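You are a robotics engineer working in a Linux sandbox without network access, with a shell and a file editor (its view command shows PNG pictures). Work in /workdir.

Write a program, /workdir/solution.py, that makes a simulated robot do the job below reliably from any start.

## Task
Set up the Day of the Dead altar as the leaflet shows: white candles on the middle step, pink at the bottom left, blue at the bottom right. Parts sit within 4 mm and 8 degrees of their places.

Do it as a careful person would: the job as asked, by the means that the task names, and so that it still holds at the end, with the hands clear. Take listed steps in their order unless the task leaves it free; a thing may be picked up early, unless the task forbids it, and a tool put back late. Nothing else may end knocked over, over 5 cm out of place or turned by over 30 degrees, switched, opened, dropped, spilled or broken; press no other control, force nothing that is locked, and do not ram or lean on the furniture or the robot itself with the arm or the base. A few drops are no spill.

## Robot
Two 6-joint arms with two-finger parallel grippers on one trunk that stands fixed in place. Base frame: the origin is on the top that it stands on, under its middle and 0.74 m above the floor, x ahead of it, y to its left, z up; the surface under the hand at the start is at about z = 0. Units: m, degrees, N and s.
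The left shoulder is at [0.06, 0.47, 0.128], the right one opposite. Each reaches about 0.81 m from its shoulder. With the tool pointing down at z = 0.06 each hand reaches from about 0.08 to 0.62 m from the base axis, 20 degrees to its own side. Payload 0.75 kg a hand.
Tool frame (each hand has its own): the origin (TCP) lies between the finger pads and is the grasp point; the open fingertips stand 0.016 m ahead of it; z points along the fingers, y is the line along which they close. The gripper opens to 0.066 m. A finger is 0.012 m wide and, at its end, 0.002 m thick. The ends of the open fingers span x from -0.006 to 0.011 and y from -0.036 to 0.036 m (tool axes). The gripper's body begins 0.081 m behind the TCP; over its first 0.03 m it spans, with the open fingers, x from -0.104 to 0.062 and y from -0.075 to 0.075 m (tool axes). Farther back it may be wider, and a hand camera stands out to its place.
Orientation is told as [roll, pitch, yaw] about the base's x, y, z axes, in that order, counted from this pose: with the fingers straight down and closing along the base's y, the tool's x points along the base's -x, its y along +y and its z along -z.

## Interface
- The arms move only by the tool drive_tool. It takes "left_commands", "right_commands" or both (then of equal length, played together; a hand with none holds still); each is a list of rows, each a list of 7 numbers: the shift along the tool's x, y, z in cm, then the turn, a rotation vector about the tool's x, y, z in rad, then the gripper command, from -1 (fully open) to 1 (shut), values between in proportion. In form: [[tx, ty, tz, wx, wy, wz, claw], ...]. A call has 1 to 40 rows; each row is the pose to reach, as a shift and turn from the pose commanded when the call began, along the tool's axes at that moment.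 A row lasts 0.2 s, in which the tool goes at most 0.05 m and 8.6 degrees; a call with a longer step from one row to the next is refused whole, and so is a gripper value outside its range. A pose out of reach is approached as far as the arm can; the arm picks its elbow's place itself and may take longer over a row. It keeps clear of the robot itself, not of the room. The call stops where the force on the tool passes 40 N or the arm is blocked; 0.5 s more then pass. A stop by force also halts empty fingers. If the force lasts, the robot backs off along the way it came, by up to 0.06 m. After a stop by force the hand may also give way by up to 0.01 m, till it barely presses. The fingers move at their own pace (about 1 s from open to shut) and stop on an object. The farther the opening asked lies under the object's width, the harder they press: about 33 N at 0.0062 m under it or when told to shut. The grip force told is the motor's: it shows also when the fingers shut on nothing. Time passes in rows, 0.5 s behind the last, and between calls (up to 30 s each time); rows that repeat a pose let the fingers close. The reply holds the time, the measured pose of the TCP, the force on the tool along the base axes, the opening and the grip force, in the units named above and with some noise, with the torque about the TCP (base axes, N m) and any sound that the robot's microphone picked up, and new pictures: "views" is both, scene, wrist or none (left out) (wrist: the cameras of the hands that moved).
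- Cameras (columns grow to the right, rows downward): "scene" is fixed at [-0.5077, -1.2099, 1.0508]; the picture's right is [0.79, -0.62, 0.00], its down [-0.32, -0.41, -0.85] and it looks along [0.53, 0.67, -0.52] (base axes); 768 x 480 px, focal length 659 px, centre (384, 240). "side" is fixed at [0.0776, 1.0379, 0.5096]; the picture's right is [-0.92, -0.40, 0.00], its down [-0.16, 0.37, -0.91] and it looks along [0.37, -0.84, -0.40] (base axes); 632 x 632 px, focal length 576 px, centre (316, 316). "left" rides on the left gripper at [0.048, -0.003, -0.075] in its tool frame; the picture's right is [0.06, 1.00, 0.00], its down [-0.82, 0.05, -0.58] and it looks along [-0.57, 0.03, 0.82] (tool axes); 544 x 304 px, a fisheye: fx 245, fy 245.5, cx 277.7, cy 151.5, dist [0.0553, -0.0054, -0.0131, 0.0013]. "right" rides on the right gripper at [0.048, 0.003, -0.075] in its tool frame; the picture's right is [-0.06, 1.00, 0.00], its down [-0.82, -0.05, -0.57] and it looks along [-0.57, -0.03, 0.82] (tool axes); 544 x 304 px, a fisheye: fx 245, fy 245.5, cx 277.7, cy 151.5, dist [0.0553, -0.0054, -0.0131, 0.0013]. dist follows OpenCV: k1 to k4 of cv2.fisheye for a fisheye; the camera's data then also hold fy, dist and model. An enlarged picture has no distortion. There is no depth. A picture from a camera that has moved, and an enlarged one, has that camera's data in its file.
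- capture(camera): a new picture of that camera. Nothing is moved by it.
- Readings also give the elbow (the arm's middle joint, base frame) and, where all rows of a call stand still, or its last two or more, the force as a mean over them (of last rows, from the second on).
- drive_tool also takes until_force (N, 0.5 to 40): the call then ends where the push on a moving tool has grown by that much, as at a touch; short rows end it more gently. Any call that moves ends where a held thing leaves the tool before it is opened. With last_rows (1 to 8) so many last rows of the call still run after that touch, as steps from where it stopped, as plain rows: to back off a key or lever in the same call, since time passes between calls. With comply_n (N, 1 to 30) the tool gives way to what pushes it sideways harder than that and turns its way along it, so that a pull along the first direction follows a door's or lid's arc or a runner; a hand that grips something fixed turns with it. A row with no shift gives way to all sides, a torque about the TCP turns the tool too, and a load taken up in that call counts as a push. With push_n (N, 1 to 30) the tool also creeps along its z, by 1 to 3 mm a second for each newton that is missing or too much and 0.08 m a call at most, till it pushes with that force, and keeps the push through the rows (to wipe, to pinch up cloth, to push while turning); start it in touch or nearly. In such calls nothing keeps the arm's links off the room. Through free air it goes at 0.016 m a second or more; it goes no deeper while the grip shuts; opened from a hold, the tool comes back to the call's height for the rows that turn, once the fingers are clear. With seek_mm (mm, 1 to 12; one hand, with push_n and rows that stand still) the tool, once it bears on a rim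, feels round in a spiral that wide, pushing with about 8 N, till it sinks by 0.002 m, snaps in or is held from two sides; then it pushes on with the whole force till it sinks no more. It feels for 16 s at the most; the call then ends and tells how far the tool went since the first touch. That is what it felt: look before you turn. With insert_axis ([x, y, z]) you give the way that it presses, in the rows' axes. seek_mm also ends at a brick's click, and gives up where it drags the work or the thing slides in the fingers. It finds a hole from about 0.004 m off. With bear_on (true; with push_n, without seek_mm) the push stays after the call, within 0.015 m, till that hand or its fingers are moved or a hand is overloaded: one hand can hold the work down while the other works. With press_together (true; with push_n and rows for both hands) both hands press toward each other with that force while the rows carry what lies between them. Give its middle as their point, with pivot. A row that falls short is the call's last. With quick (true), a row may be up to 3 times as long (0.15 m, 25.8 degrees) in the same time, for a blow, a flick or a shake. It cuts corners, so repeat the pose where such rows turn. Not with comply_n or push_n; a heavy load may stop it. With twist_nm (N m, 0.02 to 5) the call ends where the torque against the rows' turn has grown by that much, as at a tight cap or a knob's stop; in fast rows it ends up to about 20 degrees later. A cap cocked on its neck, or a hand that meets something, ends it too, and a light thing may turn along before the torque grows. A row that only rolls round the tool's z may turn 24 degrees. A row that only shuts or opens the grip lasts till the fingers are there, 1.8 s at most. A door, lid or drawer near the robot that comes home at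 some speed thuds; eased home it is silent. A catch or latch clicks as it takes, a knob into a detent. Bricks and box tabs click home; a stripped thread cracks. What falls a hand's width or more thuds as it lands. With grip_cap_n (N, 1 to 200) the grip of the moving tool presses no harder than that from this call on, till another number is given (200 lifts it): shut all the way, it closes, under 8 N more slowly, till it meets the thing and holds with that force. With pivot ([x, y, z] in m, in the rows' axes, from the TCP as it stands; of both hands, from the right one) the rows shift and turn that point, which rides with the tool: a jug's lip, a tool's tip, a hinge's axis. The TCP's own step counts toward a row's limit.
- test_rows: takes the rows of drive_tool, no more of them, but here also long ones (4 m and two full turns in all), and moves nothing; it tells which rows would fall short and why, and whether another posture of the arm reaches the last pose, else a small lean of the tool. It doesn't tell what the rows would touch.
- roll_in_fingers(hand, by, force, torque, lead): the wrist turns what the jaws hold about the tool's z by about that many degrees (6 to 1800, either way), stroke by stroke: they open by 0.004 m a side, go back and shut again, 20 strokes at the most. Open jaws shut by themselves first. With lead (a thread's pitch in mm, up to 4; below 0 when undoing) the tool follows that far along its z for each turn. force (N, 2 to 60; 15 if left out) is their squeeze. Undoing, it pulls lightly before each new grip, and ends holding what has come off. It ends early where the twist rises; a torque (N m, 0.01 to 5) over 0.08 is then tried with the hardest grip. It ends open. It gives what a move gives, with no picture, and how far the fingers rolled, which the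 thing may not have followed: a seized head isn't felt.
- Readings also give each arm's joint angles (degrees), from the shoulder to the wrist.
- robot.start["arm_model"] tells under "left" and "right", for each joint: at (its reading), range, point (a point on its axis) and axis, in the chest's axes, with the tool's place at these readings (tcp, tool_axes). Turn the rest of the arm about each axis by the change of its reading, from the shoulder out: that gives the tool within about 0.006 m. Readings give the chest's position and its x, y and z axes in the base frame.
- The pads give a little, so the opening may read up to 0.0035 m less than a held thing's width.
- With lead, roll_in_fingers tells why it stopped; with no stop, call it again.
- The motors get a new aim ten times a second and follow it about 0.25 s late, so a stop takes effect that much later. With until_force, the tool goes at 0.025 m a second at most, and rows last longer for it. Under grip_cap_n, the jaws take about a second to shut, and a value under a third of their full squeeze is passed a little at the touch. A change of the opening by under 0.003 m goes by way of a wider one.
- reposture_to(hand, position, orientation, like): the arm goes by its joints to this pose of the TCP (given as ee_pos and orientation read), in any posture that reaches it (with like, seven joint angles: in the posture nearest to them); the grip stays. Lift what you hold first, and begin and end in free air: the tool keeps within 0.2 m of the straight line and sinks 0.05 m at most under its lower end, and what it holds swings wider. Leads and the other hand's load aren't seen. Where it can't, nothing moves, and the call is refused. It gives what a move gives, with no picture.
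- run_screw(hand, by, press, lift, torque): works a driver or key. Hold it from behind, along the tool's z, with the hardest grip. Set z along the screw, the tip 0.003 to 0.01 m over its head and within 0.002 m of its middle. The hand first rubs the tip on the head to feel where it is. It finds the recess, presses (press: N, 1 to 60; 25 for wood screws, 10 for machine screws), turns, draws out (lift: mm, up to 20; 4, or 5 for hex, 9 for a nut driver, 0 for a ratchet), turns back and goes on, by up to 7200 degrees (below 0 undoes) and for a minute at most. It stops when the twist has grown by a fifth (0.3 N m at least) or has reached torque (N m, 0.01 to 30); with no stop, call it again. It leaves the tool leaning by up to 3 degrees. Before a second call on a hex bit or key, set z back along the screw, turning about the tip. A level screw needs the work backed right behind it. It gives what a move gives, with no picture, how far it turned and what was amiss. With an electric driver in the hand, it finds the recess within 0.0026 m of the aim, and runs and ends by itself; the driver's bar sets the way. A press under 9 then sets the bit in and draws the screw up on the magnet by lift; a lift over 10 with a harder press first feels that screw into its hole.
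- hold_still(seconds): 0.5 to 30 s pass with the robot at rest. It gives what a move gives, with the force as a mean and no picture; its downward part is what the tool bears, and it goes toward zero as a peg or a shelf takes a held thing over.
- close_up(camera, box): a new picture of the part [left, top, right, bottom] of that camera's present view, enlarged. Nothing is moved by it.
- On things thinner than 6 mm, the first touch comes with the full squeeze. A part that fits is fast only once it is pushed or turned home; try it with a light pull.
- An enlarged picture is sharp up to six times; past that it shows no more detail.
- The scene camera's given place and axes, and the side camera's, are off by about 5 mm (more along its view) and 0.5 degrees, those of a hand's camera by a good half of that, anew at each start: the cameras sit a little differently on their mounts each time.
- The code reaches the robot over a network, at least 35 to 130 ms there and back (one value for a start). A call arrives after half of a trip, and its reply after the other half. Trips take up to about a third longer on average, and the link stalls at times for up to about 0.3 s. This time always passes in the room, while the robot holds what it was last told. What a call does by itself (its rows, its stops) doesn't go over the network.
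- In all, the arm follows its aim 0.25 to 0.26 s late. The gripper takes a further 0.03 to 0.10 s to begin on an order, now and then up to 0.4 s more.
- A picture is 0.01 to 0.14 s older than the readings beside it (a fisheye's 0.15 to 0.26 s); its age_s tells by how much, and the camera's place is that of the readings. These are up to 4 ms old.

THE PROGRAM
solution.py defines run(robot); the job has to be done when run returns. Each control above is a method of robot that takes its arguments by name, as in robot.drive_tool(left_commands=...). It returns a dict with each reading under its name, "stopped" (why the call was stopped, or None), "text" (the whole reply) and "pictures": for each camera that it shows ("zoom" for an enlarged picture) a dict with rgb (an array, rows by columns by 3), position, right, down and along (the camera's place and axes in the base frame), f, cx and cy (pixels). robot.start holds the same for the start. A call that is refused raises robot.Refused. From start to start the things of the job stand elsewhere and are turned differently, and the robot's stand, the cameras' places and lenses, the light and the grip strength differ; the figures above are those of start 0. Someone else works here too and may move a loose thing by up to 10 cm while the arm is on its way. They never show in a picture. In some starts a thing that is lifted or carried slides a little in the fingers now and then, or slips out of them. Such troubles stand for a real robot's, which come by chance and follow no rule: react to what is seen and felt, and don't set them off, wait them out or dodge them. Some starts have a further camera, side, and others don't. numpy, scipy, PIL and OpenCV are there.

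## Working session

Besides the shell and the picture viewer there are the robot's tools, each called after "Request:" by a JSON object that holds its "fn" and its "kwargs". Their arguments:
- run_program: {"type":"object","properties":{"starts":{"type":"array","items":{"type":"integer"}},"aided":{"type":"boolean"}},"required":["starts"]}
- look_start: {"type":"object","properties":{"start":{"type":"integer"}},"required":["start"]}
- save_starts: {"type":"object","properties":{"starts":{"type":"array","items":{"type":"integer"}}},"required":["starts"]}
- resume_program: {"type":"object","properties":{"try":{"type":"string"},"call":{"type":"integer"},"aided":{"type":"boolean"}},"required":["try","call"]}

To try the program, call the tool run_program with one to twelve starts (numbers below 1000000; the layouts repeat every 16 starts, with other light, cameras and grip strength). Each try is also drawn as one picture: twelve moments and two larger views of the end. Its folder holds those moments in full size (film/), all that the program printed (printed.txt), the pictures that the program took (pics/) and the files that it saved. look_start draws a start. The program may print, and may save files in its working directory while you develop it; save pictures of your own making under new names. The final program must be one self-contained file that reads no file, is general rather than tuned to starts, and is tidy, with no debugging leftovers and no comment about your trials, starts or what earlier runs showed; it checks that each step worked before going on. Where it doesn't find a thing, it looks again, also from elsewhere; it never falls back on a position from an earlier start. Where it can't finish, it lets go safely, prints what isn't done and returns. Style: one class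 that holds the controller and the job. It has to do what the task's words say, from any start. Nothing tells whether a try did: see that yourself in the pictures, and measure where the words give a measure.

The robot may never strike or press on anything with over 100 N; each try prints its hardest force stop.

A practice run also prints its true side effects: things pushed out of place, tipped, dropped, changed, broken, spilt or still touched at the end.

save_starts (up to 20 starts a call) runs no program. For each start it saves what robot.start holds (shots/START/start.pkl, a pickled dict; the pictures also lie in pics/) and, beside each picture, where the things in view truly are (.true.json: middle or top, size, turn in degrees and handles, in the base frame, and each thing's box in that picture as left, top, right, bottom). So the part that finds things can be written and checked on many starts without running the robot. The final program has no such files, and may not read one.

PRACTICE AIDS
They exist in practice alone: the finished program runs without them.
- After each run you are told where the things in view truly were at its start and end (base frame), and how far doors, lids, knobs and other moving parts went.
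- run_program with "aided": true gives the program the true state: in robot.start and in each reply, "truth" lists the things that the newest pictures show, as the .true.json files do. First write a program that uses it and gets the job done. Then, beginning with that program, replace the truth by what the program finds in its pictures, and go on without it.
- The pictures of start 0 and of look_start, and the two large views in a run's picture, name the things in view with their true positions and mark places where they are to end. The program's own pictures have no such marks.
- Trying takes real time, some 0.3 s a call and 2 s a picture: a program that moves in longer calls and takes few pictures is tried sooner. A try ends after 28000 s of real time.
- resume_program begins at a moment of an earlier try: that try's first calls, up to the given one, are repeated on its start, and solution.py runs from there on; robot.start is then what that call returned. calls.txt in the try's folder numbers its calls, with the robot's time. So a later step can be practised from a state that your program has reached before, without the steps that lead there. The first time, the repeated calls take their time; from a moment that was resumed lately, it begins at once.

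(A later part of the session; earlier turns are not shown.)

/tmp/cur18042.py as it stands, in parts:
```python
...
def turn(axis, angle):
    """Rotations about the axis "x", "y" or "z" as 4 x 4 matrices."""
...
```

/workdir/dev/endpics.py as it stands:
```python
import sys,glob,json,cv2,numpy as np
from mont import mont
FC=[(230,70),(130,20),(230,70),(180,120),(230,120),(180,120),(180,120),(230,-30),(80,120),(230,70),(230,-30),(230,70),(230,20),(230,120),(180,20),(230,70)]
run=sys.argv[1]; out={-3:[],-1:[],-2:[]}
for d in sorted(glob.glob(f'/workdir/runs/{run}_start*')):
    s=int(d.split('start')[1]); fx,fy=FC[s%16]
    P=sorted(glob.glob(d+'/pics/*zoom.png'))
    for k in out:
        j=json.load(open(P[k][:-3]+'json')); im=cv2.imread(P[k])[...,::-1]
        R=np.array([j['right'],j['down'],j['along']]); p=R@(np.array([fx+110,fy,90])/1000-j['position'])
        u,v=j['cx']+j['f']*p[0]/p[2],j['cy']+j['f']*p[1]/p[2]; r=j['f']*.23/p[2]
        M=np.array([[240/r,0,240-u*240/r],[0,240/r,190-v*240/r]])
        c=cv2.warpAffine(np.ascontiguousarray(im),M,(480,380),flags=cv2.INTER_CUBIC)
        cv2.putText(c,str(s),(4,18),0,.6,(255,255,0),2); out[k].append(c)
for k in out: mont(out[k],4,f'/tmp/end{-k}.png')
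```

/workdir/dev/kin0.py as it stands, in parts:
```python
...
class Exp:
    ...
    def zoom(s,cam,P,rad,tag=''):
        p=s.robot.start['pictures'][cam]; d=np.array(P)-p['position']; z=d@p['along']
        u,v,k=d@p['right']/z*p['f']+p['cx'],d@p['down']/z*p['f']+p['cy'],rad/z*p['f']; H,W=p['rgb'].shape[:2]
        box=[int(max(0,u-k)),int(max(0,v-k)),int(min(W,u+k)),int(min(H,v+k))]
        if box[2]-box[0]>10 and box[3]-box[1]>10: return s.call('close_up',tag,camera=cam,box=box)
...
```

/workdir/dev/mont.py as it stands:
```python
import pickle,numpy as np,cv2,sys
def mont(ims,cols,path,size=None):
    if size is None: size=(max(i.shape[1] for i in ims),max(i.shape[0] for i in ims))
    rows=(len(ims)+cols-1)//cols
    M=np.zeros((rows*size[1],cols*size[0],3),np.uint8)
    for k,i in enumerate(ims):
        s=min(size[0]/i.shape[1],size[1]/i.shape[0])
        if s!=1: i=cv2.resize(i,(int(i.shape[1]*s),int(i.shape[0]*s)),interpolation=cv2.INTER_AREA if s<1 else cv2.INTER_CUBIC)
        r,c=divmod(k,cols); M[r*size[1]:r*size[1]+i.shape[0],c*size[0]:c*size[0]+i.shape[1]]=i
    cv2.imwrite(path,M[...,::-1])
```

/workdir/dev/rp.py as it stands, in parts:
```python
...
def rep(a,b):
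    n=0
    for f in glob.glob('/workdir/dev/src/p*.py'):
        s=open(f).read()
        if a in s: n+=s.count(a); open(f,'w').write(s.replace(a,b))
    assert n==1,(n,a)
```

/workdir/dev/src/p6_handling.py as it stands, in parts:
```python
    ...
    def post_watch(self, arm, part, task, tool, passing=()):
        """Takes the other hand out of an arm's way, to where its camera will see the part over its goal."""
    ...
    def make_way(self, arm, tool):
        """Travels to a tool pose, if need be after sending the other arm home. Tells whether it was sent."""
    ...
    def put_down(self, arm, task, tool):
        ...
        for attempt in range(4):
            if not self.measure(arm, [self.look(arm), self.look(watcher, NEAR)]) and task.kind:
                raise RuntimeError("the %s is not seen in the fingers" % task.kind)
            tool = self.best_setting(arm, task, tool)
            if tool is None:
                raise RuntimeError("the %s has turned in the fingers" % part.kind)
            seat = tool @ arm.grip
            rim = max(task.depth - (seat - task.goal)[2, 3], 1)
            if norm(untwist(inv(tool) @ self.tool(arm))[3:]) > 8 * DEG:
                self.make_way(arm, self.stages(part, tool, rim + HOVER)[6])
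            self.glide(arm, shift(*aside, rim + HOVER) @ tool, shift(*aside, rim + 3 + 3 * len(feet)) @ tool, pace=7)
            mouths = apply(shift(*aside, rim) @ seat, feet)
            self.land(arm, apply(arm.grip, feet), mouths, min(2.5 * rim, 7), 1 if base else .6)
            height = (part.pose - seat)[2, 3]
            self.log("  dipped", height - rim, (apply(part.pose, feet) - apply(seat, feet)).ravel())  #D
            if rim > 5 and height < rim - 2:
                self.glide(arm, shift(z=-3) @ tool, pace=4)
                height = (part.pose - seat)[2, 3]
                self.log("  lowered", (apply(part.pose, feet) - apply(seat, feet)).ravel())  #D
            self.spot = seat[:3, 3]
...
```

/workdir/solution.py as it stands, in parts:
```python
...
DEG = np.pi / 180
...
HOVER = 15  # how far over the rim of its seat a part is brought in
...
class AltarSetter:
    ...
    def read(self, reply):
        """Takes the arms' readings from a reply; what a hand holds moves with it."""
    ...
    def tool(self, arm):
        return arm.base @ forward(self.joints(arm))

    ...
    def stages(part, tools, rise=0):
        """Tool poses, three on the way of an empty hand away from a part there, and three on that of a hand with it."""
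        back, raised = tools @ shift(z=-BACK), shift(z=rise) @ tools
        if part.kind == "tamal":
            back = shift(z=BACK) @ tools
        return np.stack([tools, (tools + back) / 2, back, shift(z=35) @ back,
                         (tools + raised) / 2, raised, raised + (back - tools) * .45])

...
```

```bash
cd /workdir/dev; cat > z2.py <<'EOF'
import glob,re,collections
tot=collections.Counter(); turn=collections.Counter(); ex=[]
F=sorted(glob.glob('/workdir/runs/0[3-5]*/notes.txt'))
for f in F:
    last=None; kind=None
    for l in open(f):
        w=l.split()
        if len(w)<3 or not w[0].isdigit(): continue
        if w[2] in('move','deliver'): kind=w[3]
        if w[2]=='measure': last=int(w[0])
        elif w[2]=='land' and last is not None:
            tot[kind]+=1
            if int(w[0])-last>1: turn[kind]+=1; ex.append((f.split('/')[3],last,kind))
            last=None
print(len(F),sum(tot.values()),turn); print(ex[-12:])
EOF
python z2.py; python - 052 < endxy.py 2>&1 | sed -n 1,4p
```

```text
16 61 Counter({'tamal': 2, 'ring': 1})
[('041_start348', 27, 'ring'), ('042_start107', 87, 'tamal'), ('042_start139', 107, 'tamal')]
476 tamal 3.1 mm (from plate 2.5) -0.9 deg | plate 1.8 | [2.7 1.5] [0.2 1.7] bowl at [374.8  20.1]
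477 tamal 4.1 mm (from plate 2.0) -2.3 deg | plate 2.1 | [4. 1.] [2.1 0.3] bowl at [375.2 120.6]
478 tamal 4.1 mm (from plate 2.9) 0.1 deg | plate 1.2 | [4.1 0.3] [1.2 0.3] bowl at [323.9  21.2]
479 tamal 1.9 mm (from plate 0.7) -1.6 deg | plate 1.3 | [1.5 1.2] [0.8 1. ] bowl at [375.5  69.7]
```

```bash
cd /workdir/dev; grep -n "move tamal" -A60 ../runs/054_start481/notes.txt | grep -i -E "tamal|plate|land|dipped|measure" | cut -c1-200; python - 054 < endxy.py; cat > z3.py <<'EOF'
import cv2,glob,numpy as np,sys
T=[]
for d in sys.argv[1:]:
    row=[]
    for p in sorted(glob.glob(f'/workdir/runs/{d}/pics/*zoom.png'))[-5:]:
        im=cv2.imread(p); b,g,r=cv2.split(cv2.GaussianBlur(im,(0,0),2).astype('f4')+8)
        ol=((g/r>1.0)&(g/r<1.4)&(g/b>1.4)).astype('f4'); cl=((r/g>1.6)&(g/b<2.2)).astype('f4')
        s=cv2.GaussianBlur(ol,(0,0),12)*cv2.GaussianBlur(cl,(0,0),40)**.3
        y,x=np.unravel_index(s.argmax(),s.shape); z=2.6
        t=cv2.warpAffine(im,np.array([[z,0,200-z*x],[0,z,200-z*y]]),(400,400),flags=cv2.INTER_CUBIC)
        t=(255*(t/255)**.7).astype('u1'); cv2.putText(t,d[-3:]+':'+p[-12:-9],(5,20),0,.6,(0,255,255),2); row.append(t)
    T.append(np.hstack(row))
cv2.imwrite('/tmp/z3.png',np.vstack(T))
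EOF
python z3.py 052_start477 052_start478 054_start481
```

```text
383:384 934 move tamal left -23.32 [203.39 224.96  11.39] to [182.12  19.7   37.  ] tilt 20.00 open 50
385-387 944   presence ('pink candle', 0.94) ('tamal', 0.83) ('candlestick', 0.9) ('candlestick', 0.92)
386-387 944   before grasp 0.89 [ 0.07 -0.42  0.07] [-0.01 -0.   -0.68] [0.89] tamal
387-387 944    credit 0.89 tamal
391-393 959   measure 0.77 [ 0.78  0.73 -1.92  0.18  2.3  -0.19] [0.68 0.77 0.73 0.7 ]
392-394 962    land [ 0.66 -1.08] [-4.59]
393-395 963    land [ 0.62 -1.13] [-4.08]
394-396 964    land [ 0.57 -1.3 ] [-3.2]
395-397 965    land [ 0.01 -0.07] [-3.14]
396-398 967   dipped -0.82 [ 0.88 -0.19  0.18]
398-402 973   placed 0.88 [ 0.73 -0.66  0.59] [-0.12 -0.05 -0.12] [0.88] tamal
399-402 973    credit 0.88 tamal
422-414 1010   recheck 0.85 [ 0.14  0.45 -0.16] [-0.1  -0.04 -0.06] [0.85] tamal
423-414 1010    credit 0.85 tamal
481 tamal 3.2 mm (from plate 1.9) -0.8 deg | plate 1.3 | [ 3.2 -0.2] [ 1.3 -0. ] bowl at [276.   18.8]
```

View /tmp/z3.png

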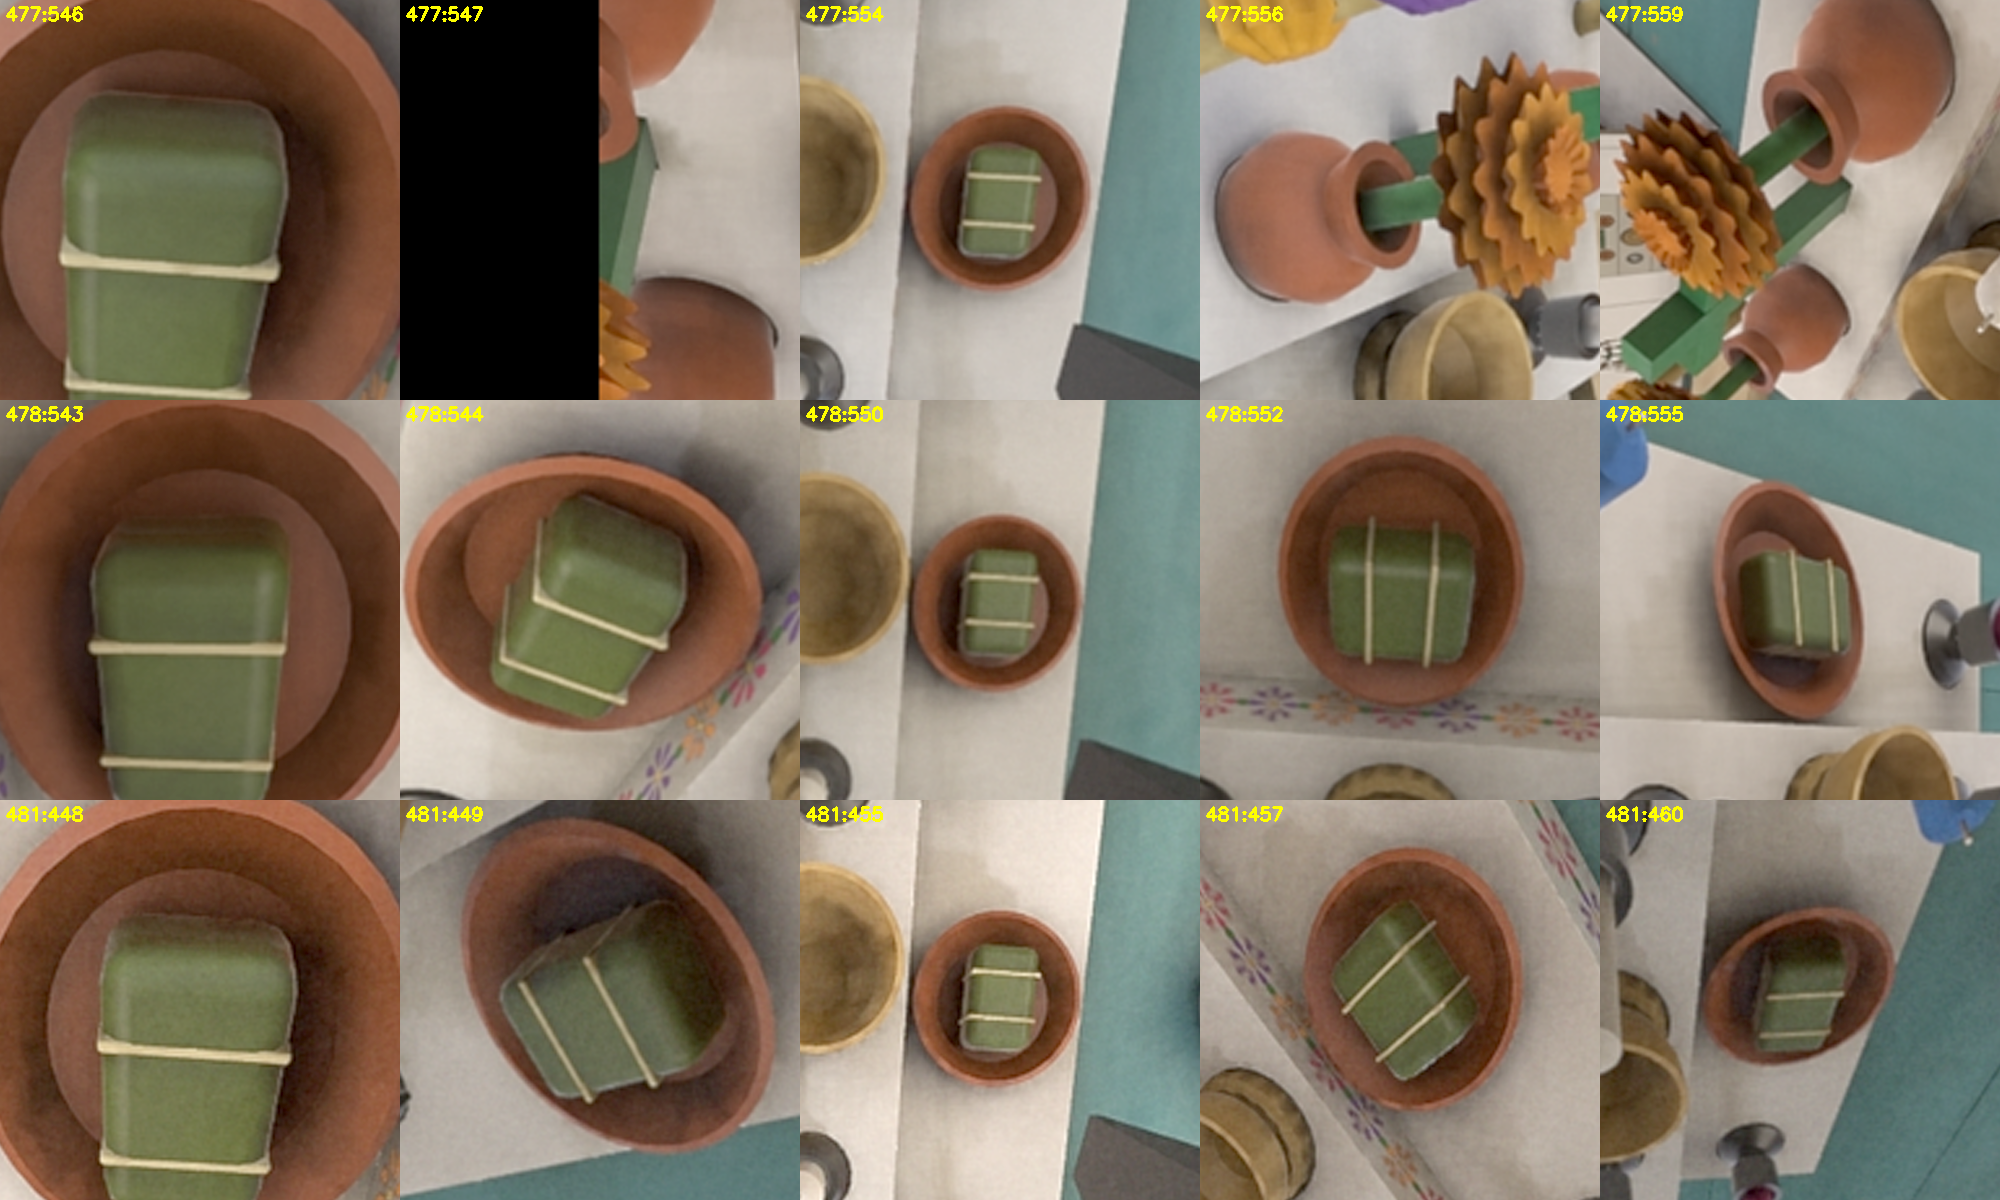

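```bash
cd /workdir/dev; cp -r src src_v6; python - <<'EOF'
p='/workdir/dev/src/p6_handling.py'
import glob
for p in glob.glob('/workdir/dev/src/p*.py'):
    s=open(p).read()
    a="""[3:]) > 8 * DEG:
                self.make_way(arm, self.stages(part, tool, rim + HOVER)[6])
"""
    if a in s:
        s=s.replace(a,"""[3:]) > 8 * DEG:
                self.post_watch(arm, part, task, tool, [self.tool(arm)])
                self.make_way(arm, self.stages(part, tool, rim + HOVER)[6])
"""); open(p,'w').write(s); print('done',p)
EOF
cat final.sh; sh final.sh; diff final_v6.py ../solution.py; cp ../solution.py final_v7.py
```

```text
done /workdir/dev/src/p6_handling.py
cd /workdir/dev; (cat src/p*.py | grep -v '#D$'; printf '\n\ndef run(robot):\n    AltarSetter(robot).work()\n') > ${1:-../solution.py}; python -m py_compile ${1:-../solution.py}
1515a1516
>                 self.post_watch(arm, part, task, tool, [self.tool(arm)])
```

Request:
{"fn": "run_program", "kwargs": {"starts": [486,488,489,490,491,497,503,504,505,506,508,510]}}

```text
start 486: the program ran to its end; ended at 1455 s after 540 calls; force stops 0; side effects: none; picture: runs/055_start486/film.png
truly, at the start (base frame, m): wooden cross middle [0.445, -0.205, 0.084], turned -90.0 degrees; clay candlestick middle [0.272, 0.311, 0.022], turned -108.0 degrees; altar candle middle [0.37, -0.13, 0.052], turned -90.0 degrees; clay candlestick middle [0.061, 0.229, 0.022], turned 111.0 degrees; altar candle middle [0.37, -0.23, 0.052], turned -90.0 degrees; clay candlestick middle [0.493, 0.129, 0.022], turned -88.0 degrees; altar candle middle [0.37, -0.28, 0.052], turned -90.0 degrees; clay candlestick middle [0.268, 0.415, 0.022], turned -34.0 degrees; altar candle middle [0.37, -0.18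, 0.052], turned -90.0 degrees; bud vase middle [0.276, 0.489, 0.029], turned -106.0 degrees; paper marigold middle [0.577, 0.039, 0.013], turned 144.0 degrees; bud vase middle [0.349, 0.352, 0.029], turned -18.0 degrees; paper marigold middle [0.632, -0.229, 0.014], turned 61.0 degrees; cane arch middle [0.45, 0.466, 0.117], turned -91.0 degrees; vine ring middle [0.511, 0.206, 0.008], turned -88.0 degrees; gourd bowl middle [0.197, -0.238, 0.021], turned 176.0 degrees
truly, at the end (base frame, m): wooden cross middle [0.41, 0.12, 0.136], turned 90.0 degrees; clay candlestick middle [0.325, 0.024, 0.081], turned -63.0 degrees; altar candle middle [0.326, 0.214, 0.127], turned -102.0 degrees; clay candlestick middle [0.23, 0.255, 0.049], turned 154.0 degrees; altar candle middle [0.325, 0.024, 0.127], turned -105.0 degrees; clay candlestick middle [0.326, 0.214, 0.081], turned -156.0 degrees; altar candle middle [0.23, 0.255, 0.095], turned -142.0 degrees; clay candlestick middle [0.23, -0.015, 0.049], turned -97.0 degrees; altar candle middle [0.23, -0.014, 0.095], turned -66.0 degrees; bud vase middle [0.404, 0.189, 0.12], turned 50.0 degrees; paper marigold middle [0.403, 0.189, 0.157], turned 119.0 degrees; bud vase middle [0.403, 0.05, 0.12], turned -89.0 degrees; paper marigold middle [0.402, 0.051, 0.157], turned 33.0 degrees; cane arch middle [0.44, 0.12, 0.169], turned -90.0 degrees; vine ring middle [0.327, 0.121, 0.067], turned -121.0 degrees; gourd bowl middle [0.326, 0.121, 0.088], turned -99.0 degrees
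Setback: things have been moved
Setback: the left arm stopped: the vase slipped out
Setback: things have been moved
The altar is set up.

start 488: the program ran to its end; ended at 1420 s after 537 calls; force stops 0; side effects: none; picture: runs/055_start488/film.png
truly, at the start (base frame, m): wooden cross middle [0.325, -0.227, 0.084], turned -91.0 degrees; clay candlestick middle [0.206, 0.492, 0.022], turned -169.0 degrees; altar candle middle [0.251, -0.151, 0.052], turned -91.0 degrees; clay candlestick middle [-0.052, 0.313, 0.022], turned 155.0 degrees; altar candle middle [0.249, -0.251, 0.052], turned -91.0 degrees; clay candlestick middle [0.408, 0.177, 0.022], turned 48.0 degrees; altar candle middle [0.248, -0.301, 0.052], turned -91.0 degrees; clay candlestick middle [0.268, 0.62, 0.022], turned -179.0 degrees; altar candle middle [0.25, -0.201, 0.052], turned -91.0 degrees; bud vase middle [0.186, 0.6, 0.029], turned 141.0 degrees; paper marigold middle [0.448, -0.203, 0.014], turned -3.0 degrees; bud vase middle [0.134, 0.347, 0.029], turned 178.0 degrees; paper marigold middle [0.488, 0.037, 0.014], turned 86.0 degrees; cane arch middle [0.367, 0.498, 0.117], turned -90.0 degrees; vine ring middle [0.256, 0.411, 0.008], turned -107.0 degrees; gourd bowl middle [0.106, -0.259, 0.021], turned 68.0 degrees
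truly, at the end (base frame, m): wooden cross middle [0.31, 0.12, 0.136], turned 90.0 degrees; clay candlestick middle [0.13, 0.256, 0.049], turned 99.0 degrees; altar candle middle [0.226, 0.216, 0.127], turned -74.0 degrees; clay candlestick middle [0.129, -0.015, 0.049], turned -177.0 degrees; altar candle middle [0.225, 0.025, 0.127], turned -87.0 degrees; clay candlestick middle [0.224, 0.025, 0.081], turned -133.0 degrees; altar candle middle [0.129, 0.256, 0.095], turned -121.0 degrees; clay candlestick middle [0.226, 0.216, 0.081], turned 16.0 degrees; altar candle middle [0.129, -0.015, 0.095], turned -66.0 degrees; bud vase middle [0.303, 0.189, 0.12], turned -126.0 degrees; paper marigold middle [0.304, 0.188, 0.157], turned 75.0 degrees; bud vase middle [0.301, 0.05, 0.12], turned 85.0 degrees; paper marigold middle [0.302, 0.05, 0.157], turned 67.0 degrees; cane arch middle [0.34, 0.12, 0.169], turned -90.0 degrees; vine ring middle [0.225, 0.121, 0.067], turned -180.0 degrees; gourd bowl middle [0.225, 0.121, 0.088], turned -173.0 degrees
Setback: things have been moved
The altar is set up.

start 489: the program ran to its end; ended at 1182 s after 459 calls; force stops 0; side effects: none; picture: runs/055_start489/film.png
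truly, at the start (base frame, m): wooden cross middle [0.487, -0.3, 0.084], turned -92.0 degrees; clay candlestick middle [0.286, 0.525, 0.022], turned 34.0 degrees; altar candle middle [0.415, -0.222, 0.052], turned -92.0 degrees; clay candlestick middle [0.292, 0.303, 0.022], turned 14.0 degrees; altar candle middle [0.411, -0.322, 0.052], turned -92.0 degrees; clay candlestick middle [0.249, 0.443, 0.022], turned -162.0 degrees; altar candle middle [0.409, -0.371, 0.052], turned -92.0 degrees; clay candlestick middle [0.115, 0.223, 0.022], turned 26.0 degrees; altar candle middle [0.413, -0.272, 0.052], turned -92.0 degrees; bud vase middle [0.426, 0.422, 0.029], turned 85.0 degrees; bud vase middle [0.381, 0.539, 0.029], turned -93.0 degrees; paper marigold middle [0.577, -0.174, 0.013], turned 160.0 degrees; cane arch middle [0.528, 0.453, 0.117], turned -90.0 degrees; vine ring middle [0.428, 0.319, 0.008], turned -98.0 degrees; gourd bowl middle [0.217, -0.34, 0.021], turned 87.0 degrees; clay saucer middle [0.288, -0.218, 0.012], turned 75.0 degrees
truly, at the end (base frame, m): wooden cross middle [0.46, 0.07, 0.136], turned 89.0 degrees; clay candlestick middle [0.374, -0.025, 0.081], turned -177.0 degrees; altar candle middle [0.376, 0.165, 0.127], turned 10.0 degrees; clay candlestick middle [0.375, 0.165, 0.081], turned -30.0 degrees; altar candle middle [0.375, -0.025, 0.127], turned -104.0 degrees; clay candlestick middle [0.28, -0.064, 0.049], turned -14.0 degrees; altar candle middle [0.281, 0.204, 0.095], turned -128.0 degrees; clay candlestick middle [0.281, 0.204, 0.049], turned 60.0 degrees; altar candle middle [0.281, -0.064, 0.095], turned -59.0 degrees; bud vase middle [0.453, 0.0, 0.12], turned -170.0 degrees; paper marigold middle [0.455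, 0.0, 0.157], turned 106.0 degrees; bud vase middle [0.453, 0.14, 0.12], turned -17.0 degrees; paper marigold middle [0.453, 0.14, 0.157], turned 123.0 degrees; cane arch middle [0.49, 0.07, 0.169], turned -90.0 degrees; vine ring middle [0.375, 0.072, 0.067], turned 99.0 degrees; gourd bowl middle [0.375, 0.071, 0.088], turned -162.0 degrees
Setback: the fingers missed the bowl
The altar is set up.

start 490: the program ran to its end; ended at 1186 s after 471 calls; force stops 0; side effects: none; picture: runs/055_start490/film.png
truly, at the start (base frame, m): wooden cross middle [0.454, -0.372, 0.084], turned -91.0 degrees; clay candlestick middle [0.381, 0.253, 0.022], turned 94.0 degrees; altar candle middle [0.38, -0.295, 0.052], turned -91.0 degrees; clay candlestick middle [0.276, 0.228, 0.022], turned 68.0 degrees; altar candle middle [0.379, -0.395, 0.052], turned -91.0 degrees; clay candlestick middle [0.146, 0.203, 0.022], turned 118.0 degrees; altar candle middle [0.378, -0.445, 0.052], turned -91.0 degrees; clay candlestick middle [0.358, 0.432, 0.022], turned -59.0 degrees; altar candle middle [0.38, -0.345, 0.052], turned -91.0 degrees; bud vase middle [0.147, 0.339, 0.029], turned -162.0 degrees; paper marigold middle [0.656, -0.486, 0.013], turned -61.0 degrees; bud vase middle [0.208, 0.095, 0.029], turned -168.0 degrees; paper marigold middle [0.431, -0.262, 0.032], turned 146.0 degrees; cane arch middle [0.531, 0.338, 0.117], turned -92.0 degrees; vine ring middle [0.591, -0.053, 0.008], turned 90.0 degrees; gourd bowl middle [0.241, -0.462, 0.021], turned -68.0 degrees
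truly, at the end (base frame, m): wooden cross middle [0.46, -0.03, 0.136], turned -90.0 degrees; clay candlestick middle [0.375, 0.065, 0.081], turned 50.0 degrees; altar candle middle [0.376, 0.065, 0.127], turned -14.0 degrees; clay candlestick middle [0.281, 0.104, 0.049], turned 53.0 degrees; altar candle middle [0.376, -0.125, 0.127], turned -105.0 degrees; clay candlestick middle [0.376, -0.126, 0.081], turned 44.0 degrees; altar candle middle [0.281, 0.104, 0.095], turned -61.0 degrees; clay candlestick middle [0.281, -0.164, 0.049], turned 168.0 degrees; altar candle middle [0.281, -0.164, 0.095], turned -52.0 degrees; bud vase middle [0.453, 0.039, 0.12], turned 17.0 degrees; paper marigold middle [0.455, -0.1, 0.157], turned 67.0 degrees; bud vase middle [0.453, -0.1, 0.12], turned -155.0 degrees; paper marigold middle [0.452, 0.038, 0.157], turned -105.0 degrees; cane arch middle [0.49, -0.03, 0.169], turned -90.0 degrees; vine ring middle [0.376, -0.029, 0.067], turned -121.0 degrees; gourd bowl middle [0.376, -0.029, 0.088], turned 80.0 degrees
The altar is set up.

start 491: the program ran to its end; ended at 1189 s after 467 calls; force stops 0; side effects: none; picture: runs/055_start491/film.png
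truly, at the start (base frame, m): wooden cross middle [0.484, -0.236, 0.084], turned -91.0 degrees; clay candlestick middle [0.357, 0.522, 0.022], turned 120.0 degrees; altar candle middle [0.41, -0.16, 0.052], turned -91.0 degrees; clay candlestick middle [0.347, 0.287, 0.022], turned 146.0 degrees; altar candle middle [0.408, -0.26, 0.052], turned -91.0 degrees; clay candlestick middle [0.349, 0.405, 0.022], turned -55.0 degrees; altar candle middle [0.407, -0.31, 0.052], turned -91.0 degrees; clay candlestick middle [0.145, 0.323, 0.022], turned -35.0 degrees; altar candle middle [0.409, -0.21, 0.052], turned -91.0 degrees; bud vase middle [0.238, 0.305, 0.029], turned 119.0 degrees; paper marigold middle [0.416, -0.416, 0.014], turned 89.0 degrees; bud vase middle [0.447, 0.445, 0.029], turned 0.0 degrees; paper marigold middle [0.601, -0.22, 0.014], turned -165.0 degrees; cane arch middle [0.532, 0.433, 0.117], turned -88.0 degrees; vine ring middle [0.447, 0.328, 0.008], turned -81.0 degrees; gourd bowl middle [0.2, -0.318, 0.021], turned 133.0 degrees
truly, at the end (base frame, m): wooden cross middle [0.46, 0.07, 0.136], turned 90.0 degrees; clay candlestick middle [0.376, -0.026, 0.081], turned 134.0 degrees; altar candle middle [0.376, 0.166, 0.127], turned -1.0 degrees; clay candlestick middle [0.376, 0.165, 0.081], turned 129.0 degrees; altar candle middle [0.376, -0.025, 0.127], turned -104.0 degrees; clay candlestick middle [0.279, 0.203, 0.049], turned -85.0 degrees; altar candle middle [0.279, 0.203, 0.095], turned 31.0 degrees; clay candlestick middle [0.28, -0.065, 0.049], turned -170.0 degrees; altar candle middle [0.28, -0.065, 0.095], turned -62.0 degrees; bud vase middle [0.451, 0.14, 0.12], turned -93.0 degrees; paper marigold middle [0.451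, 0.141, 0.157], turned 114.0 degrees; bud vase middle [0.453, 0.0, 0.12], turned -72.0 degrees; paper marigold middle [0.454, 0.0, 0.157], turned 156.0 degrees; cane arch middle [0.49, 0.07, 0.169], turned -90.0 degrees; vine ring middle [0.375, 0.071, 0.067], turned 117.0 degrees; gourd bowl middle [0.375, 0.071, 0.088], turned -104.0 degrees
Setback: things have been moved
The altar is set up.

start 497: the program ran to its end; ended at 1070 s after 412 calls; force stops 0; side effects: none; picture: runs/055_start497/film.png
truly, at the start (base frame, m): wooden cross middle [0.377, -0.361, 0.084], turned -103.0 degrees; clay candlestick middle [0.108, 0.091, 0.022], turned 124.0 degrees; altar candle middle [0.32, -0.271, 0.052], turned -103.0 degrees; clay candlestick middle [0.22, 0.5, 0.022], turned -151.0 degrees; altar candle middle [0.298, -0.369, 0.052], turned -103.0 degrees; clay candlestick middle [0.193, 0.366, 0.022], turned 25.0 degrees; altar candle middle [0.287, -0.418, 0.052], turned -103.0 degrees; clay candlestick middle [0.131, 0.267, 0.022], turned -70.0 degrees; altar candle middle [0.309, -0.32, 0.052], turned -103.0 degrees; bud vase middle [0.041, 0.214, 0.029], turned -98.0 degrees; paper marigold middle [0.51, -0.081, 0.014], turned 84.0 degrees; bud vase middle [0.299, 0.456, 0.029], turned -33.0 degrees; paper marigold middle [0.197, -0.186, 0.027], turned 140.0 degrees; cane arch middle [0.412, 0.345, 0.117], turned -89.0 degrees; vine ring middle [0.309, 0.297, 0.008], turned 109.0 degrees; gourd bowl middle [0.179, -0.329, 0.021], turned 28.0 degrees
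truly, at the end (base frame, m): wooden cross middle [0.36, 0.02, 0.136], turned -89.0 degrees; clay candlestick middle [0.275, -0.076, 0.081], turned 169.0 degrees; altar candle middle [0.275, 0.115, 0.127], turned -106.0 degrees; clay candlestick middle [0.181, -0.114, 0.049], turned -16.0 degrees; altar candle middle [0.275, -0.075, 0.127], turned -91.0 degrees; clay candlestick middle [0.18, 0.156, 0.049], turned -5.0 degrees; altar candle middle [0.18, 0.156, 0.095], turned 45.0 degrees; clay candlestick middle [0.275, 0.115, 0.081], turned -143.0 degrees; altar candle middle [0.181, -0.114, 0.095], turned -66.0 degrees; bud vase middle [0.354, -0.05, 0.12], turned 175.0 degrees; paper marigold middle [0.352, 0.09, 0.157], turned 80.0 degrees; bud vase middle [0.353, 0.089, 0.12], turned 74.0 degrees; paper marigold middle [0.353, -0.05, 0.157], turned -59.0 degrees; cane arch middle [0.39, 0.02, 0.169], turned -90.0 degrees; vine ring middle [0.274, 0.021, 0.067], turned -70.0 degrees; gourd bowl middle [0.274, 0.02, 0.088], turned 138.0 degrees
The altar is set up.

start 503: the program ran to its end; ended at 1289 s after 499 calls; force stops 0; side effects: none; picture: runs/055_start503/film.png
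truly, at the start (base frame, m): wooden cross middle [0.552, -0.365, 0.084], turned -86.0 degrees; clay candlestick middle [0.146, 0.252, 0.022], turned 54.0 degrees; altar candle middle [0.472, -0.295, 0.052], turned -86.0 degrees; clay candlestick middle [0.148, 0.35, 0.022], turned -149.0 degrees; altar candle middle [0.479, -0.395, 0.052], turned -86.0 degrees; clay candlestick middle [0.276, 0.181, 0.022], turned 69.0 degrees; altar candle middle [0.482, -0.445, 0.052], turned -86.0 degrees; clay candlestick middle [0.406, 0.473, 0.022], turned -127.0 degrees; altar candle middle [0.476, -0.345, 0.052], turned -86.0 degrees; bud vase middle [0.062, 0.244, 0.029], turned 23.0 degrees; paper marigold middle [0.562, -0.196, 0.014], turned 176.0 degrees; bud vase middle [0.389, 0.191, 0.029], turned 52.0 degrees; paper marigold middle [0.364, -0.379, 0.014], turned 149.0 degrees; cane arch middle [0.523, 0.322, 0.117], turned -97.0 degrees; vine ring middle [0.641, -0.077, 0.008], turned 155.0 degrees; gourd bowl middle [0.251, -0.347, 0.021], turned -50.0 degrees
truly, at the end (base frame, m): wooden cross middle [0.46, -0.03, 0.136], turned -90.0 degrees; clay candlestick middle [0.28, 0.105, 0.049], turned 39.0 degrees; altar candle middle [0.376, 0.064, 0.127], turned -17.0 degrees; clay candlestick middle [0.28, -0.164, 0.049], turned 0.0 degrees; altar candle middle [0.375, -0.124, 0.127], turned -106.0 degrees; clay candlestick middle [0.375, 0.064, 0.081], turned 42.0 degrees; altar candle middle [0.28, 0.105, 0.095], turned -57.0 degrees; clay candlestick middle [0.375, -0.125, 0.081], turned -127.0 degrees; altar candle middle [0.281, -0.164, 0.095], turned -43.0 degrees; bud vase middle [0.451, 0.04, 0.12], turned -66.0 degrees; paper marigold middle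 [0.452, -0.1, 0.157], turned 127.0 degrees; bud vase middle [0.452, -0.101, 0.12], turned 152.0 degrees; paper marigold middle [0.452, 0.04, 0.157], turned 135.0 degrees; cane arch middle [0.49, -0.03, 0.169], turned -90.0 degrees; vine ring middle [0.375, -0.029, 0.067], turned -68.0 degrees; gourd bowl middle [0.375, -0.029, 0.088], turned 43.0 degrees
Setback: the marigold has turned in the fingers
Setback: the marigold has turned in the fingers
Setback: things have been moved
The altar is set up.

start 504: the program ran to its end; ended at 1228 s after 452 calls; force stops 0; side effects: none; picture: runs/055_start504/film.png
truly, at the start (base frame, m): wooden cross middle [0.325, -0.227, 0.084], turned -91.0 degrees; clay candlestick middle [0.206, 0.492, 0.022], turned -169.0 degrees; altar candle middle [0.251, -0.151, 0.052], turned -91.0 degrees; clay candlestick middle [-0.052, 0.313, 0.022], turned 155.0 degrees; altar candle middle [0.249, -0.251, 0.052], turned -91.0 degrees; clay candlestick middle [0.408, 0.177, 0.022], turned 48.0 degrees; altar candle middle [0.249, -0.301, 0.052], turned -91.0 degrees; clay candlestick middle [0.268, 0.62, 0.022], turned -179.0 degrees; altar candle middle [0.25, -0.201, 0.052], turned -91.0 degrees; bud vase middle [0.186, 0.6, 0.029], turned 141.0 degrees; paper marigold middle [0.448, -0.203, 0.014], turned -3.0 degrees; bud vase middle [0.134, 0.347, 0.029], turned 178.0 degrees; paper marigold middle [0.488, 0.037, 0.014], turned 86.0 degrees; cane arch middle [0.367, 0.498, 0.117], turned -90.0 degrees; vine ring middle [0.256, 0.411, 0.008], turned -107.0 degrees; gourd bowl middle [0.106, -0.259, 0.021], turned 68.0 degrees
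truly, at the end (base frame, m): wooden cross middle [0.31, 0.12, 0.136], turned 90.0 degrees; clay candlestick middle [0.224, 0.026, 0.081], turned 24.0 degrees; altar candle middle [0.225, 0.215, 0.127], turned -76.0 degrees; clay candlestick middle [0.129, -0.015, 0.049], turned -172.0 degrees; altar candle middle [0.224, 0.026, 0.127], turned -74.0 degrees; clay candlestick middle [0.129, 0.256, 0.049], turned -56.0 degrees; altar candle middle [0.129, 0.256, 0.095], turned 32.0 degrees; clay candlestick middle [0.225, 0.215, 0.081], turned 16.0 degrees; altar candle middle [0.129, -0.014, 0.095], turned -73.0 degrees; bud vase middle [0.303, 0.189, 0.12], turned -147.0 degrees; paper marigold middle [0.303, 0.19, 0.157], turned 65.0 degrees; bud vase middle [0.303, 0.051, 0.12], turned 83.0 degrees; paper marigold middle [0.303, 0.05, 0.157], turned 83.0 degrees; cane arch middle [0.34, 0.12, 0.169], turned -90.0 degrees; vine ring middle [0.226, 0.121, 0.067], turned 177.0 degrees; gourd bowl middle [0.226, 0.121, 0.088], turned -173.0 degrees
Setback: things have been moved
The altar is set up.

start 505: the program ran to its end; ended at 1219 s after 474 calls; force stops 0; side effects: none; picture: runs/055_start505/film.png
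truly, at the start (base frame, m): wooden cross middle [0.487, -0.3, 0.084], turned -92.0 degrees; clay candlestick middle [0.286, 0.525, 0.022], turned 34.0 degrees; altar candle middle [0.415, -0.222, 0.052], turned -92.0 degrees; clay candlestick middle [0.292, 0.303, 0.022], turned 14.0 degrees; altar candle middle [0.411, -0.322, 0.052], turned -92.0 degrees; clay candlestick middle [0.249, 0.443, 0.022], turned -162.0 degrees; altar candle middle [0.409, -0.371, 0.052], turned -92.0 degrees; clay candlestick middle [0.115, 0.223, 0.022], turned 26.0 degrees; altar candle middle [0.413, -0.272, 0.052], turned -92.0 degrees; bud vase middle [0.426, 0.422, 0.029], turned 85.0 degrees; paper marigold middle [0.529, -0.113, 0.013], turned -179.0 degrees; bud vase middle [0.381, 0.539, 0.029], turned -93.0 degrees; paper marigold middle [0.577, -0.174, 0.013], turned 160.0 degrees; cane arch middle [0.528, 0.453, 0.117], turned -90.0 degrees; vine ring middle [0.428, 0.319, 0.008], turned -98.0 degrees; gourd bowl middle [0.217, -0.34, 0.021], turned 87.0 degrees
truly, at the end (base frame, m): wooden cross middle [0.46, 0.07, 0.136], turned 88.0 degrees; clay candlestick middle [0.374, -0.025, 0.081], turned -175.0 degrees; altar candle middle [0.376, 0.166, 0.127], turned 16.0 degrees; clay candlestick middle [0.376, 0.166, 0.081], turned -106.0 degrees; altar candle middle [0.374, -0.025, 0.127], turned -107.0 degrees; clay candlestick middle [0.28, -0.065, 0.049], turned 114.0 degrees; altar candle middle [0.28, 0.206, 0.095], turned 29.0 degrees; clay candlestick middle [0.28, 0.205, 0.049], turned 58.0 degrees; altar candle middle [0.281, -0.065, 0.095], turned -56.0 degrees; bud vase middle [0.452, 0.0, 0.12], turned -171.0 degrees; paper marigold middle [0.452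, 0.0, 0.157], turned 104.0 degrees; bud vase middle [0.453, 0.139, 0.12], turned -2.0 degrees; paper marigold middle [0.453, 0.14, 0.157], turned 130.0 degrees; cane arch middle [0.49, 0.07, 0.169], turned -90.0 degrees; vine ring middle [0.374, 0.07, 0.067], turned 98.0 degrees; gourd bowl middle [0.374, 0.07, 0.088], turned -148.0 degrees
Setback: the fingers missed the candlestick
The altar is set up.

start 506: the program ran to its end; ended at 1156 s after 470 calls; force stops 0; side effects: none; picture: runs/055_start506/film.png
truly, at the start (base frame, m): wooden cross middle [0.454, -0.372, 0.084], turned -91.0 degrees; clay candlestick middle [0.381, 0.254, 0.022], turned 94.0 degrees; altar candle middle [0.381, -0.295, 0.052], turned -91.0 degrees; clay candlestick middle [0.276, 0.228, 0.022], turned 68.0 degrees; altar candle middle [0.379, -0.395, 0.052], turned -91.0 degrees; clay candlestick middle [0.146, 0.203, 0.022], turned 118.0 degrees; altar candle middle [0.378, -0.445, 0.052], turned -91.0 degrees; clay candlestick middle [0.358, 0.432, 0.022], turned -59.0 degrees; altar candle middle [0.38, -0.345, 0.052], turned -91.0 degrees; bud vase middle [0.147, 0.339, 0.029], turned -162.0 degrees; paper marigold middle [0.656, -0.486, 0.013], turned -61.0 degrees; bud vase middle [0.208, 0.095, 0.029], turned -168.0 degrees; paper marigold middle [0.431, -0.262, 0.032], turned 146.0 degrees; cane arch middle [0.531, 0.338, 0.117], turned -92.0 degrees; vine ring middle [0.591, -0.053, 0.008], turned 90.0 degrees; gourd bowl middle [0.241, -0.462, 0.021], turned -68.0 degrees
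truly, at the end (base frame, m): wooden cross middle [0.46, -0.03, 0.136], turned -90.0 degrees; clay candlestick middle [0.376, 0.064, 0.081], turned 51.0 degrees; altar candle middle [0.376, 0.065, 0.127], turned -14.0 degrees; clay candlestick middle [0.28, 0.104, 0.049], turned 57.0 degrees; altar candle middle [0.376, -0.124, 0.127], turned -103.0 degrees; clay candlestick middle [0.376, -0.125, 0.081], turned 46.0 degrees; altar candle middle [0.28, 0.104, 0.095], turned -58.0 degrees; clay candlestick middle [0.28, -0.165, 0.049], turned -61.0 degrees; altar candle middle [0.28, -0.164, 0.095], turned -48.0 degrees; bud vase middle [0.454, 0.04, 0.12], turned 16.0 degrees; paper marigold middle [0.452, -0.098, 0.157], turned 78.0 degrees; bud vase middle [0.452, -0.1, 0.12], turned -150.0 degrees; paper marigold middle [0.453, 0.04, 0.157], turned -45.0 degrees; cane arch middle [0.49, -0.03, 0.169], turned -90.0 degrees; vine ring middle [0.375, -0.031, 0.067], turned -120.0 degrees; gourd bowl middle [0.375, -0.031, 0.088], turned 80.0 degrees
The altar is set up.

start 508: the program ran to its end; ended at 1193 s after 471 calls; force stops 0; side effects: none; picture: runs/055_start508/film.png
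truly, at the start (base frame, m): wooden cross middle [0.465, -0.287, 0.084], turned -92.0 degrees; clay candlestick middle [0.307, 0.251, 0.022], turned 31.0 degrees; altar candle middle [0.392, -0.209, 0.052], turned -92.0 degrees; clay candlestick middle [0.102, 0.18, 0.022], turned -102.0 degrees; altar candle middle [0.389, -0.309, 0.052], turned -92.0 degrees; clay candlestick middle [0.204, 0.054, 0.022], turned 174.0 degrees; altar candle middle [0.387, -0.359, 0.052], turned -92.0 degrees; clay candlestick middle [0.224, 0.326, 0.022], turned -29.0 degrees; altar candle middle [0.391, -0.259, 0.052], turned -92.0 degrees; bud vase middle [0.252, 0.405, 0.029], turned 98.0 degrees; paper marigold middle [0.586, -0.321, 0.014], turned -147.0 degrees; bud vase middle [0.435, 0.255, 0.029], turned 165.0 degrees; paper marigold middle [0.611, -0.192, 0.014], turned 107.0 degrees; cane arch middle [0.51, 0.367, 0.117], turned -92.0 degrees; vine ring middle [0.604, -0.037, 0.008], turned 145.0 degrees; gourd bowl middle [0.412, -0.526, 0.021], turned 124.0 degrees
truly, at the end (base frame, m): wooden cross middle [0.46, 0.02, 0.136], turned 90.0 degrees; clay candlestick middle [0.281, 0.154, 0.049], turned 16.0 degrees; altar candle middle [0.375, 0.114, 0.127], turned 14.0 degrees; clay candlestick middle [0.375, -0.075, 0.081], turned -118.0 degrees; altar candle middle [0.375, -0.075, 0.127], turned -116.0 degrees; clay candlestick middle [0.375, 0.113, 0.081], turned 146.0 degrees; altar candle middle [0.281, 0.154, 0.095], turned -134.0 degrees; clay candlestick middle [0.281, -0.115, 0.049], turned -167.0 degrees; altar candle middle [0.281, -0.115, 0.095], turned -71.0 degrees; bud vase middle [0.453, 0.089, 0.12], turned -128.0 degrees; paper marigold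 middle [0.452, 0.089, 0.157], turned 111.0 degrees; bud vase middle [0.452, -0.051, 0.12], turned -134.0 degrees; paper marigold middle [0.454, -0.05, 0.157], turned 126.0 degrees; cane arch middle [0.49, 0.019, 0.169], turned -90.0 degrees; vine ring middle [0.374, 0.018, 0.067], turned -48.0 degrees; gourd bowl middle [0.374, 0.018, 0.088], turned -143.0 degrees
Setback: things have been moved
The altar is set up.

start 510: the program ran to its end; ended at 1120 s after 442 calls; force stops 0; side effects: none; picture: runs/055_start510/film.png
truly, at the start (base frame, m): wooden cross middle [0.44, -0.284, 0.084], turned -81.0 degrees; clay candlestick middle [0.311, 0.514, 0.022], turned 106.0 degrees; altar candle middle [0.354, -0.221, 0.052], turned -81.0 degrees; clay candlestick middle [0.073, 0.265, 0.022], turned -140.0 degrees; altar candle middle [0.369, -0.32, 0.052], turned -81.0 degrees; clay candlestick middle [0.257, 0.314, 0.022], turned 115.0 degrees; altar candle middle [0.377, -0.369, 0.052], turned -81.0 degrees; clay candlestick middle [0.134, 0.17, 0.022], turned 86.0 degrees; altar candle middle [0.362, -0.27, 0.052], turned -81.0 degrees; bud vase middle [0.238, 0.409, 0.029], turned 51.0 degrees; paper marigold middle [0.041, -0.129, 0.014], turned 84.0 degrees; bud vase middle [0.143, 0.236, 0.029], turned -2.0 degrees; paper marigold middle [0.57, -0.142, 0.014], turned 171.0 degrees; cane arch middle [0.471, 0.39, 0.117], turned -88.0 degrees; vine ring middle [0.547, -0.025, 0.008], turned 102.0 degrees; gourd bowl middle [0.243, -0.398, 0.021], turned -107.0 degrees
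truly, at the end (base frame, m): wooden cross middle [0.41, 0.02, 0.136], turned -91.0 degrees; clay candlestick middle [0.325, -0.074, 0.081], turned -43.0 degrees; altar candle middle [0.326, 0.115, 0.127], turned 29.0 degrees; clay candlestick middle [0.231, -0.115, 0.049], turned 101.0 degrees; altar candle middle [0.326, -0.075, 0.127], turned -90.0 degrees; clay candlestick middle [0.23, 0.155, 0.049], turned 104.0 degrees; altar candle middle [0.231, 0.156, 0.095], turned 16.0 degrees; clay candlestick middle [0.326, 0.115, 0.081], turned 105.0 degrees; altar candle middle [0.231, -0.114, 0.095], turned -55.0 degrees; bud vase middle [0.401, 0.089, 0.12], turned -179.0 degrees; paper marigold middle [0.401, 0.089, 0.157], turned 123.0 degrees; bud vase middle [0.403, -0.049, 0.12], turned -63.0 degrees; paper marigold middle [0.404, -0.049, 0.157], turned 147.0 degrees; cane arch middle [0.44, 0.02, 0.169], turned -90.0 degrees; vine ring middle [0.325, 0.021, 0.067], turned 31.0 degrees; gourd bowl middle [0.325, 0.021, 0.088], turned 27.0 degrees
Setback: things have been moved
The altar is set up.
```

```bash
cd /workdir/dev; python - 055 < endpics.py; python - 055 < endxy.py; grep -l truth ../runs/*/solution.py | head
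```

```text
486 tamal 2.8 mm (from plate 3.3) 2.6 deg | plate 1.3 | [ 2.5 -1.3] [-0.8 -0.9] bowl at [326.8 121.3]
488 tamal 1.3 mm (from plate 0.6) -2.9 deg | plate 0.8 | [1.3 0.4] [0.7 0.4] bowl at [224.6 121.6]
489 tamal 2.5 mm (from plate 1.1) 1.4 deg | plate 2.2 | [1.  2.3] [1.8 1.4] bowl at [375.1  72.3]
490 tamal 2.8 mm (from plate 0.9) 0.7 deg | plate 1.9 | [ 2.8 -0.1] [ 1.9 -0.3] bowl at [376.2 -28.4]
491 tamal 1.7 mm (from plate 0.6) 2.0 deg | plate 1.4 | [1.2 1.3] [1.3 0.6] bowl at [374.8  71.1]
497 tamal 1.1 mm (from plate 1.4) -2.0 deg | plate 0.9 | [ 1.1 -0.1] [-0.1 -0.9] bowl at [274.4  20.8]
503 tamal 1.7 mm (from plate 1.5) 1.7 deg | plate 0.4 | [1.6 0.3] [ 0.3 -0.3] bowl at [375.7 -28.6]
504 tamal 1.4 mm (from plate 1.8) -0.1 deg | plate 1.1 | [0.9 1.1] [ 0.8 -0.7] bowl at [225.8 121.4]
505 tamal 3.5 mm (from plate 1.6) -0.5 deg | plate 2.0 | [3.4 0.9] [1.8 0.9] bowl at [374.7  69.9]
506 tamal 3.5 mm (from plate 1.9) 1.3 deg | plate 1.8 | [2.7 2.3] [1.1 1.4] bowl at [374.9 -30.8]
508 tamal 2.2 mm (from plate 0.7) 1.4 deg | plate 1.7 | [2.2 0.4] [ 1.7 -0. ] bowl at [374.7  18.8]
510 tamal 2.6 mm (from plate 0.8) 1.6 deg | plate 1.8 | [2.5 0.4] [1.8 0.1] bowl at [325.   21.4]
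../runs/005_start1/solution.py
../runs/005_start4/solution.py
../runs/008_start16/solution.py
../runs/008_start17/solution.py
../runs/008_start18/solution.py
../runs/008_start19/solution.py
../runs/009_start20/solution.py
../runs/009_start21/solution.py
../runs/009_start22/solution.py
../runs/009_start23/solution.py
```

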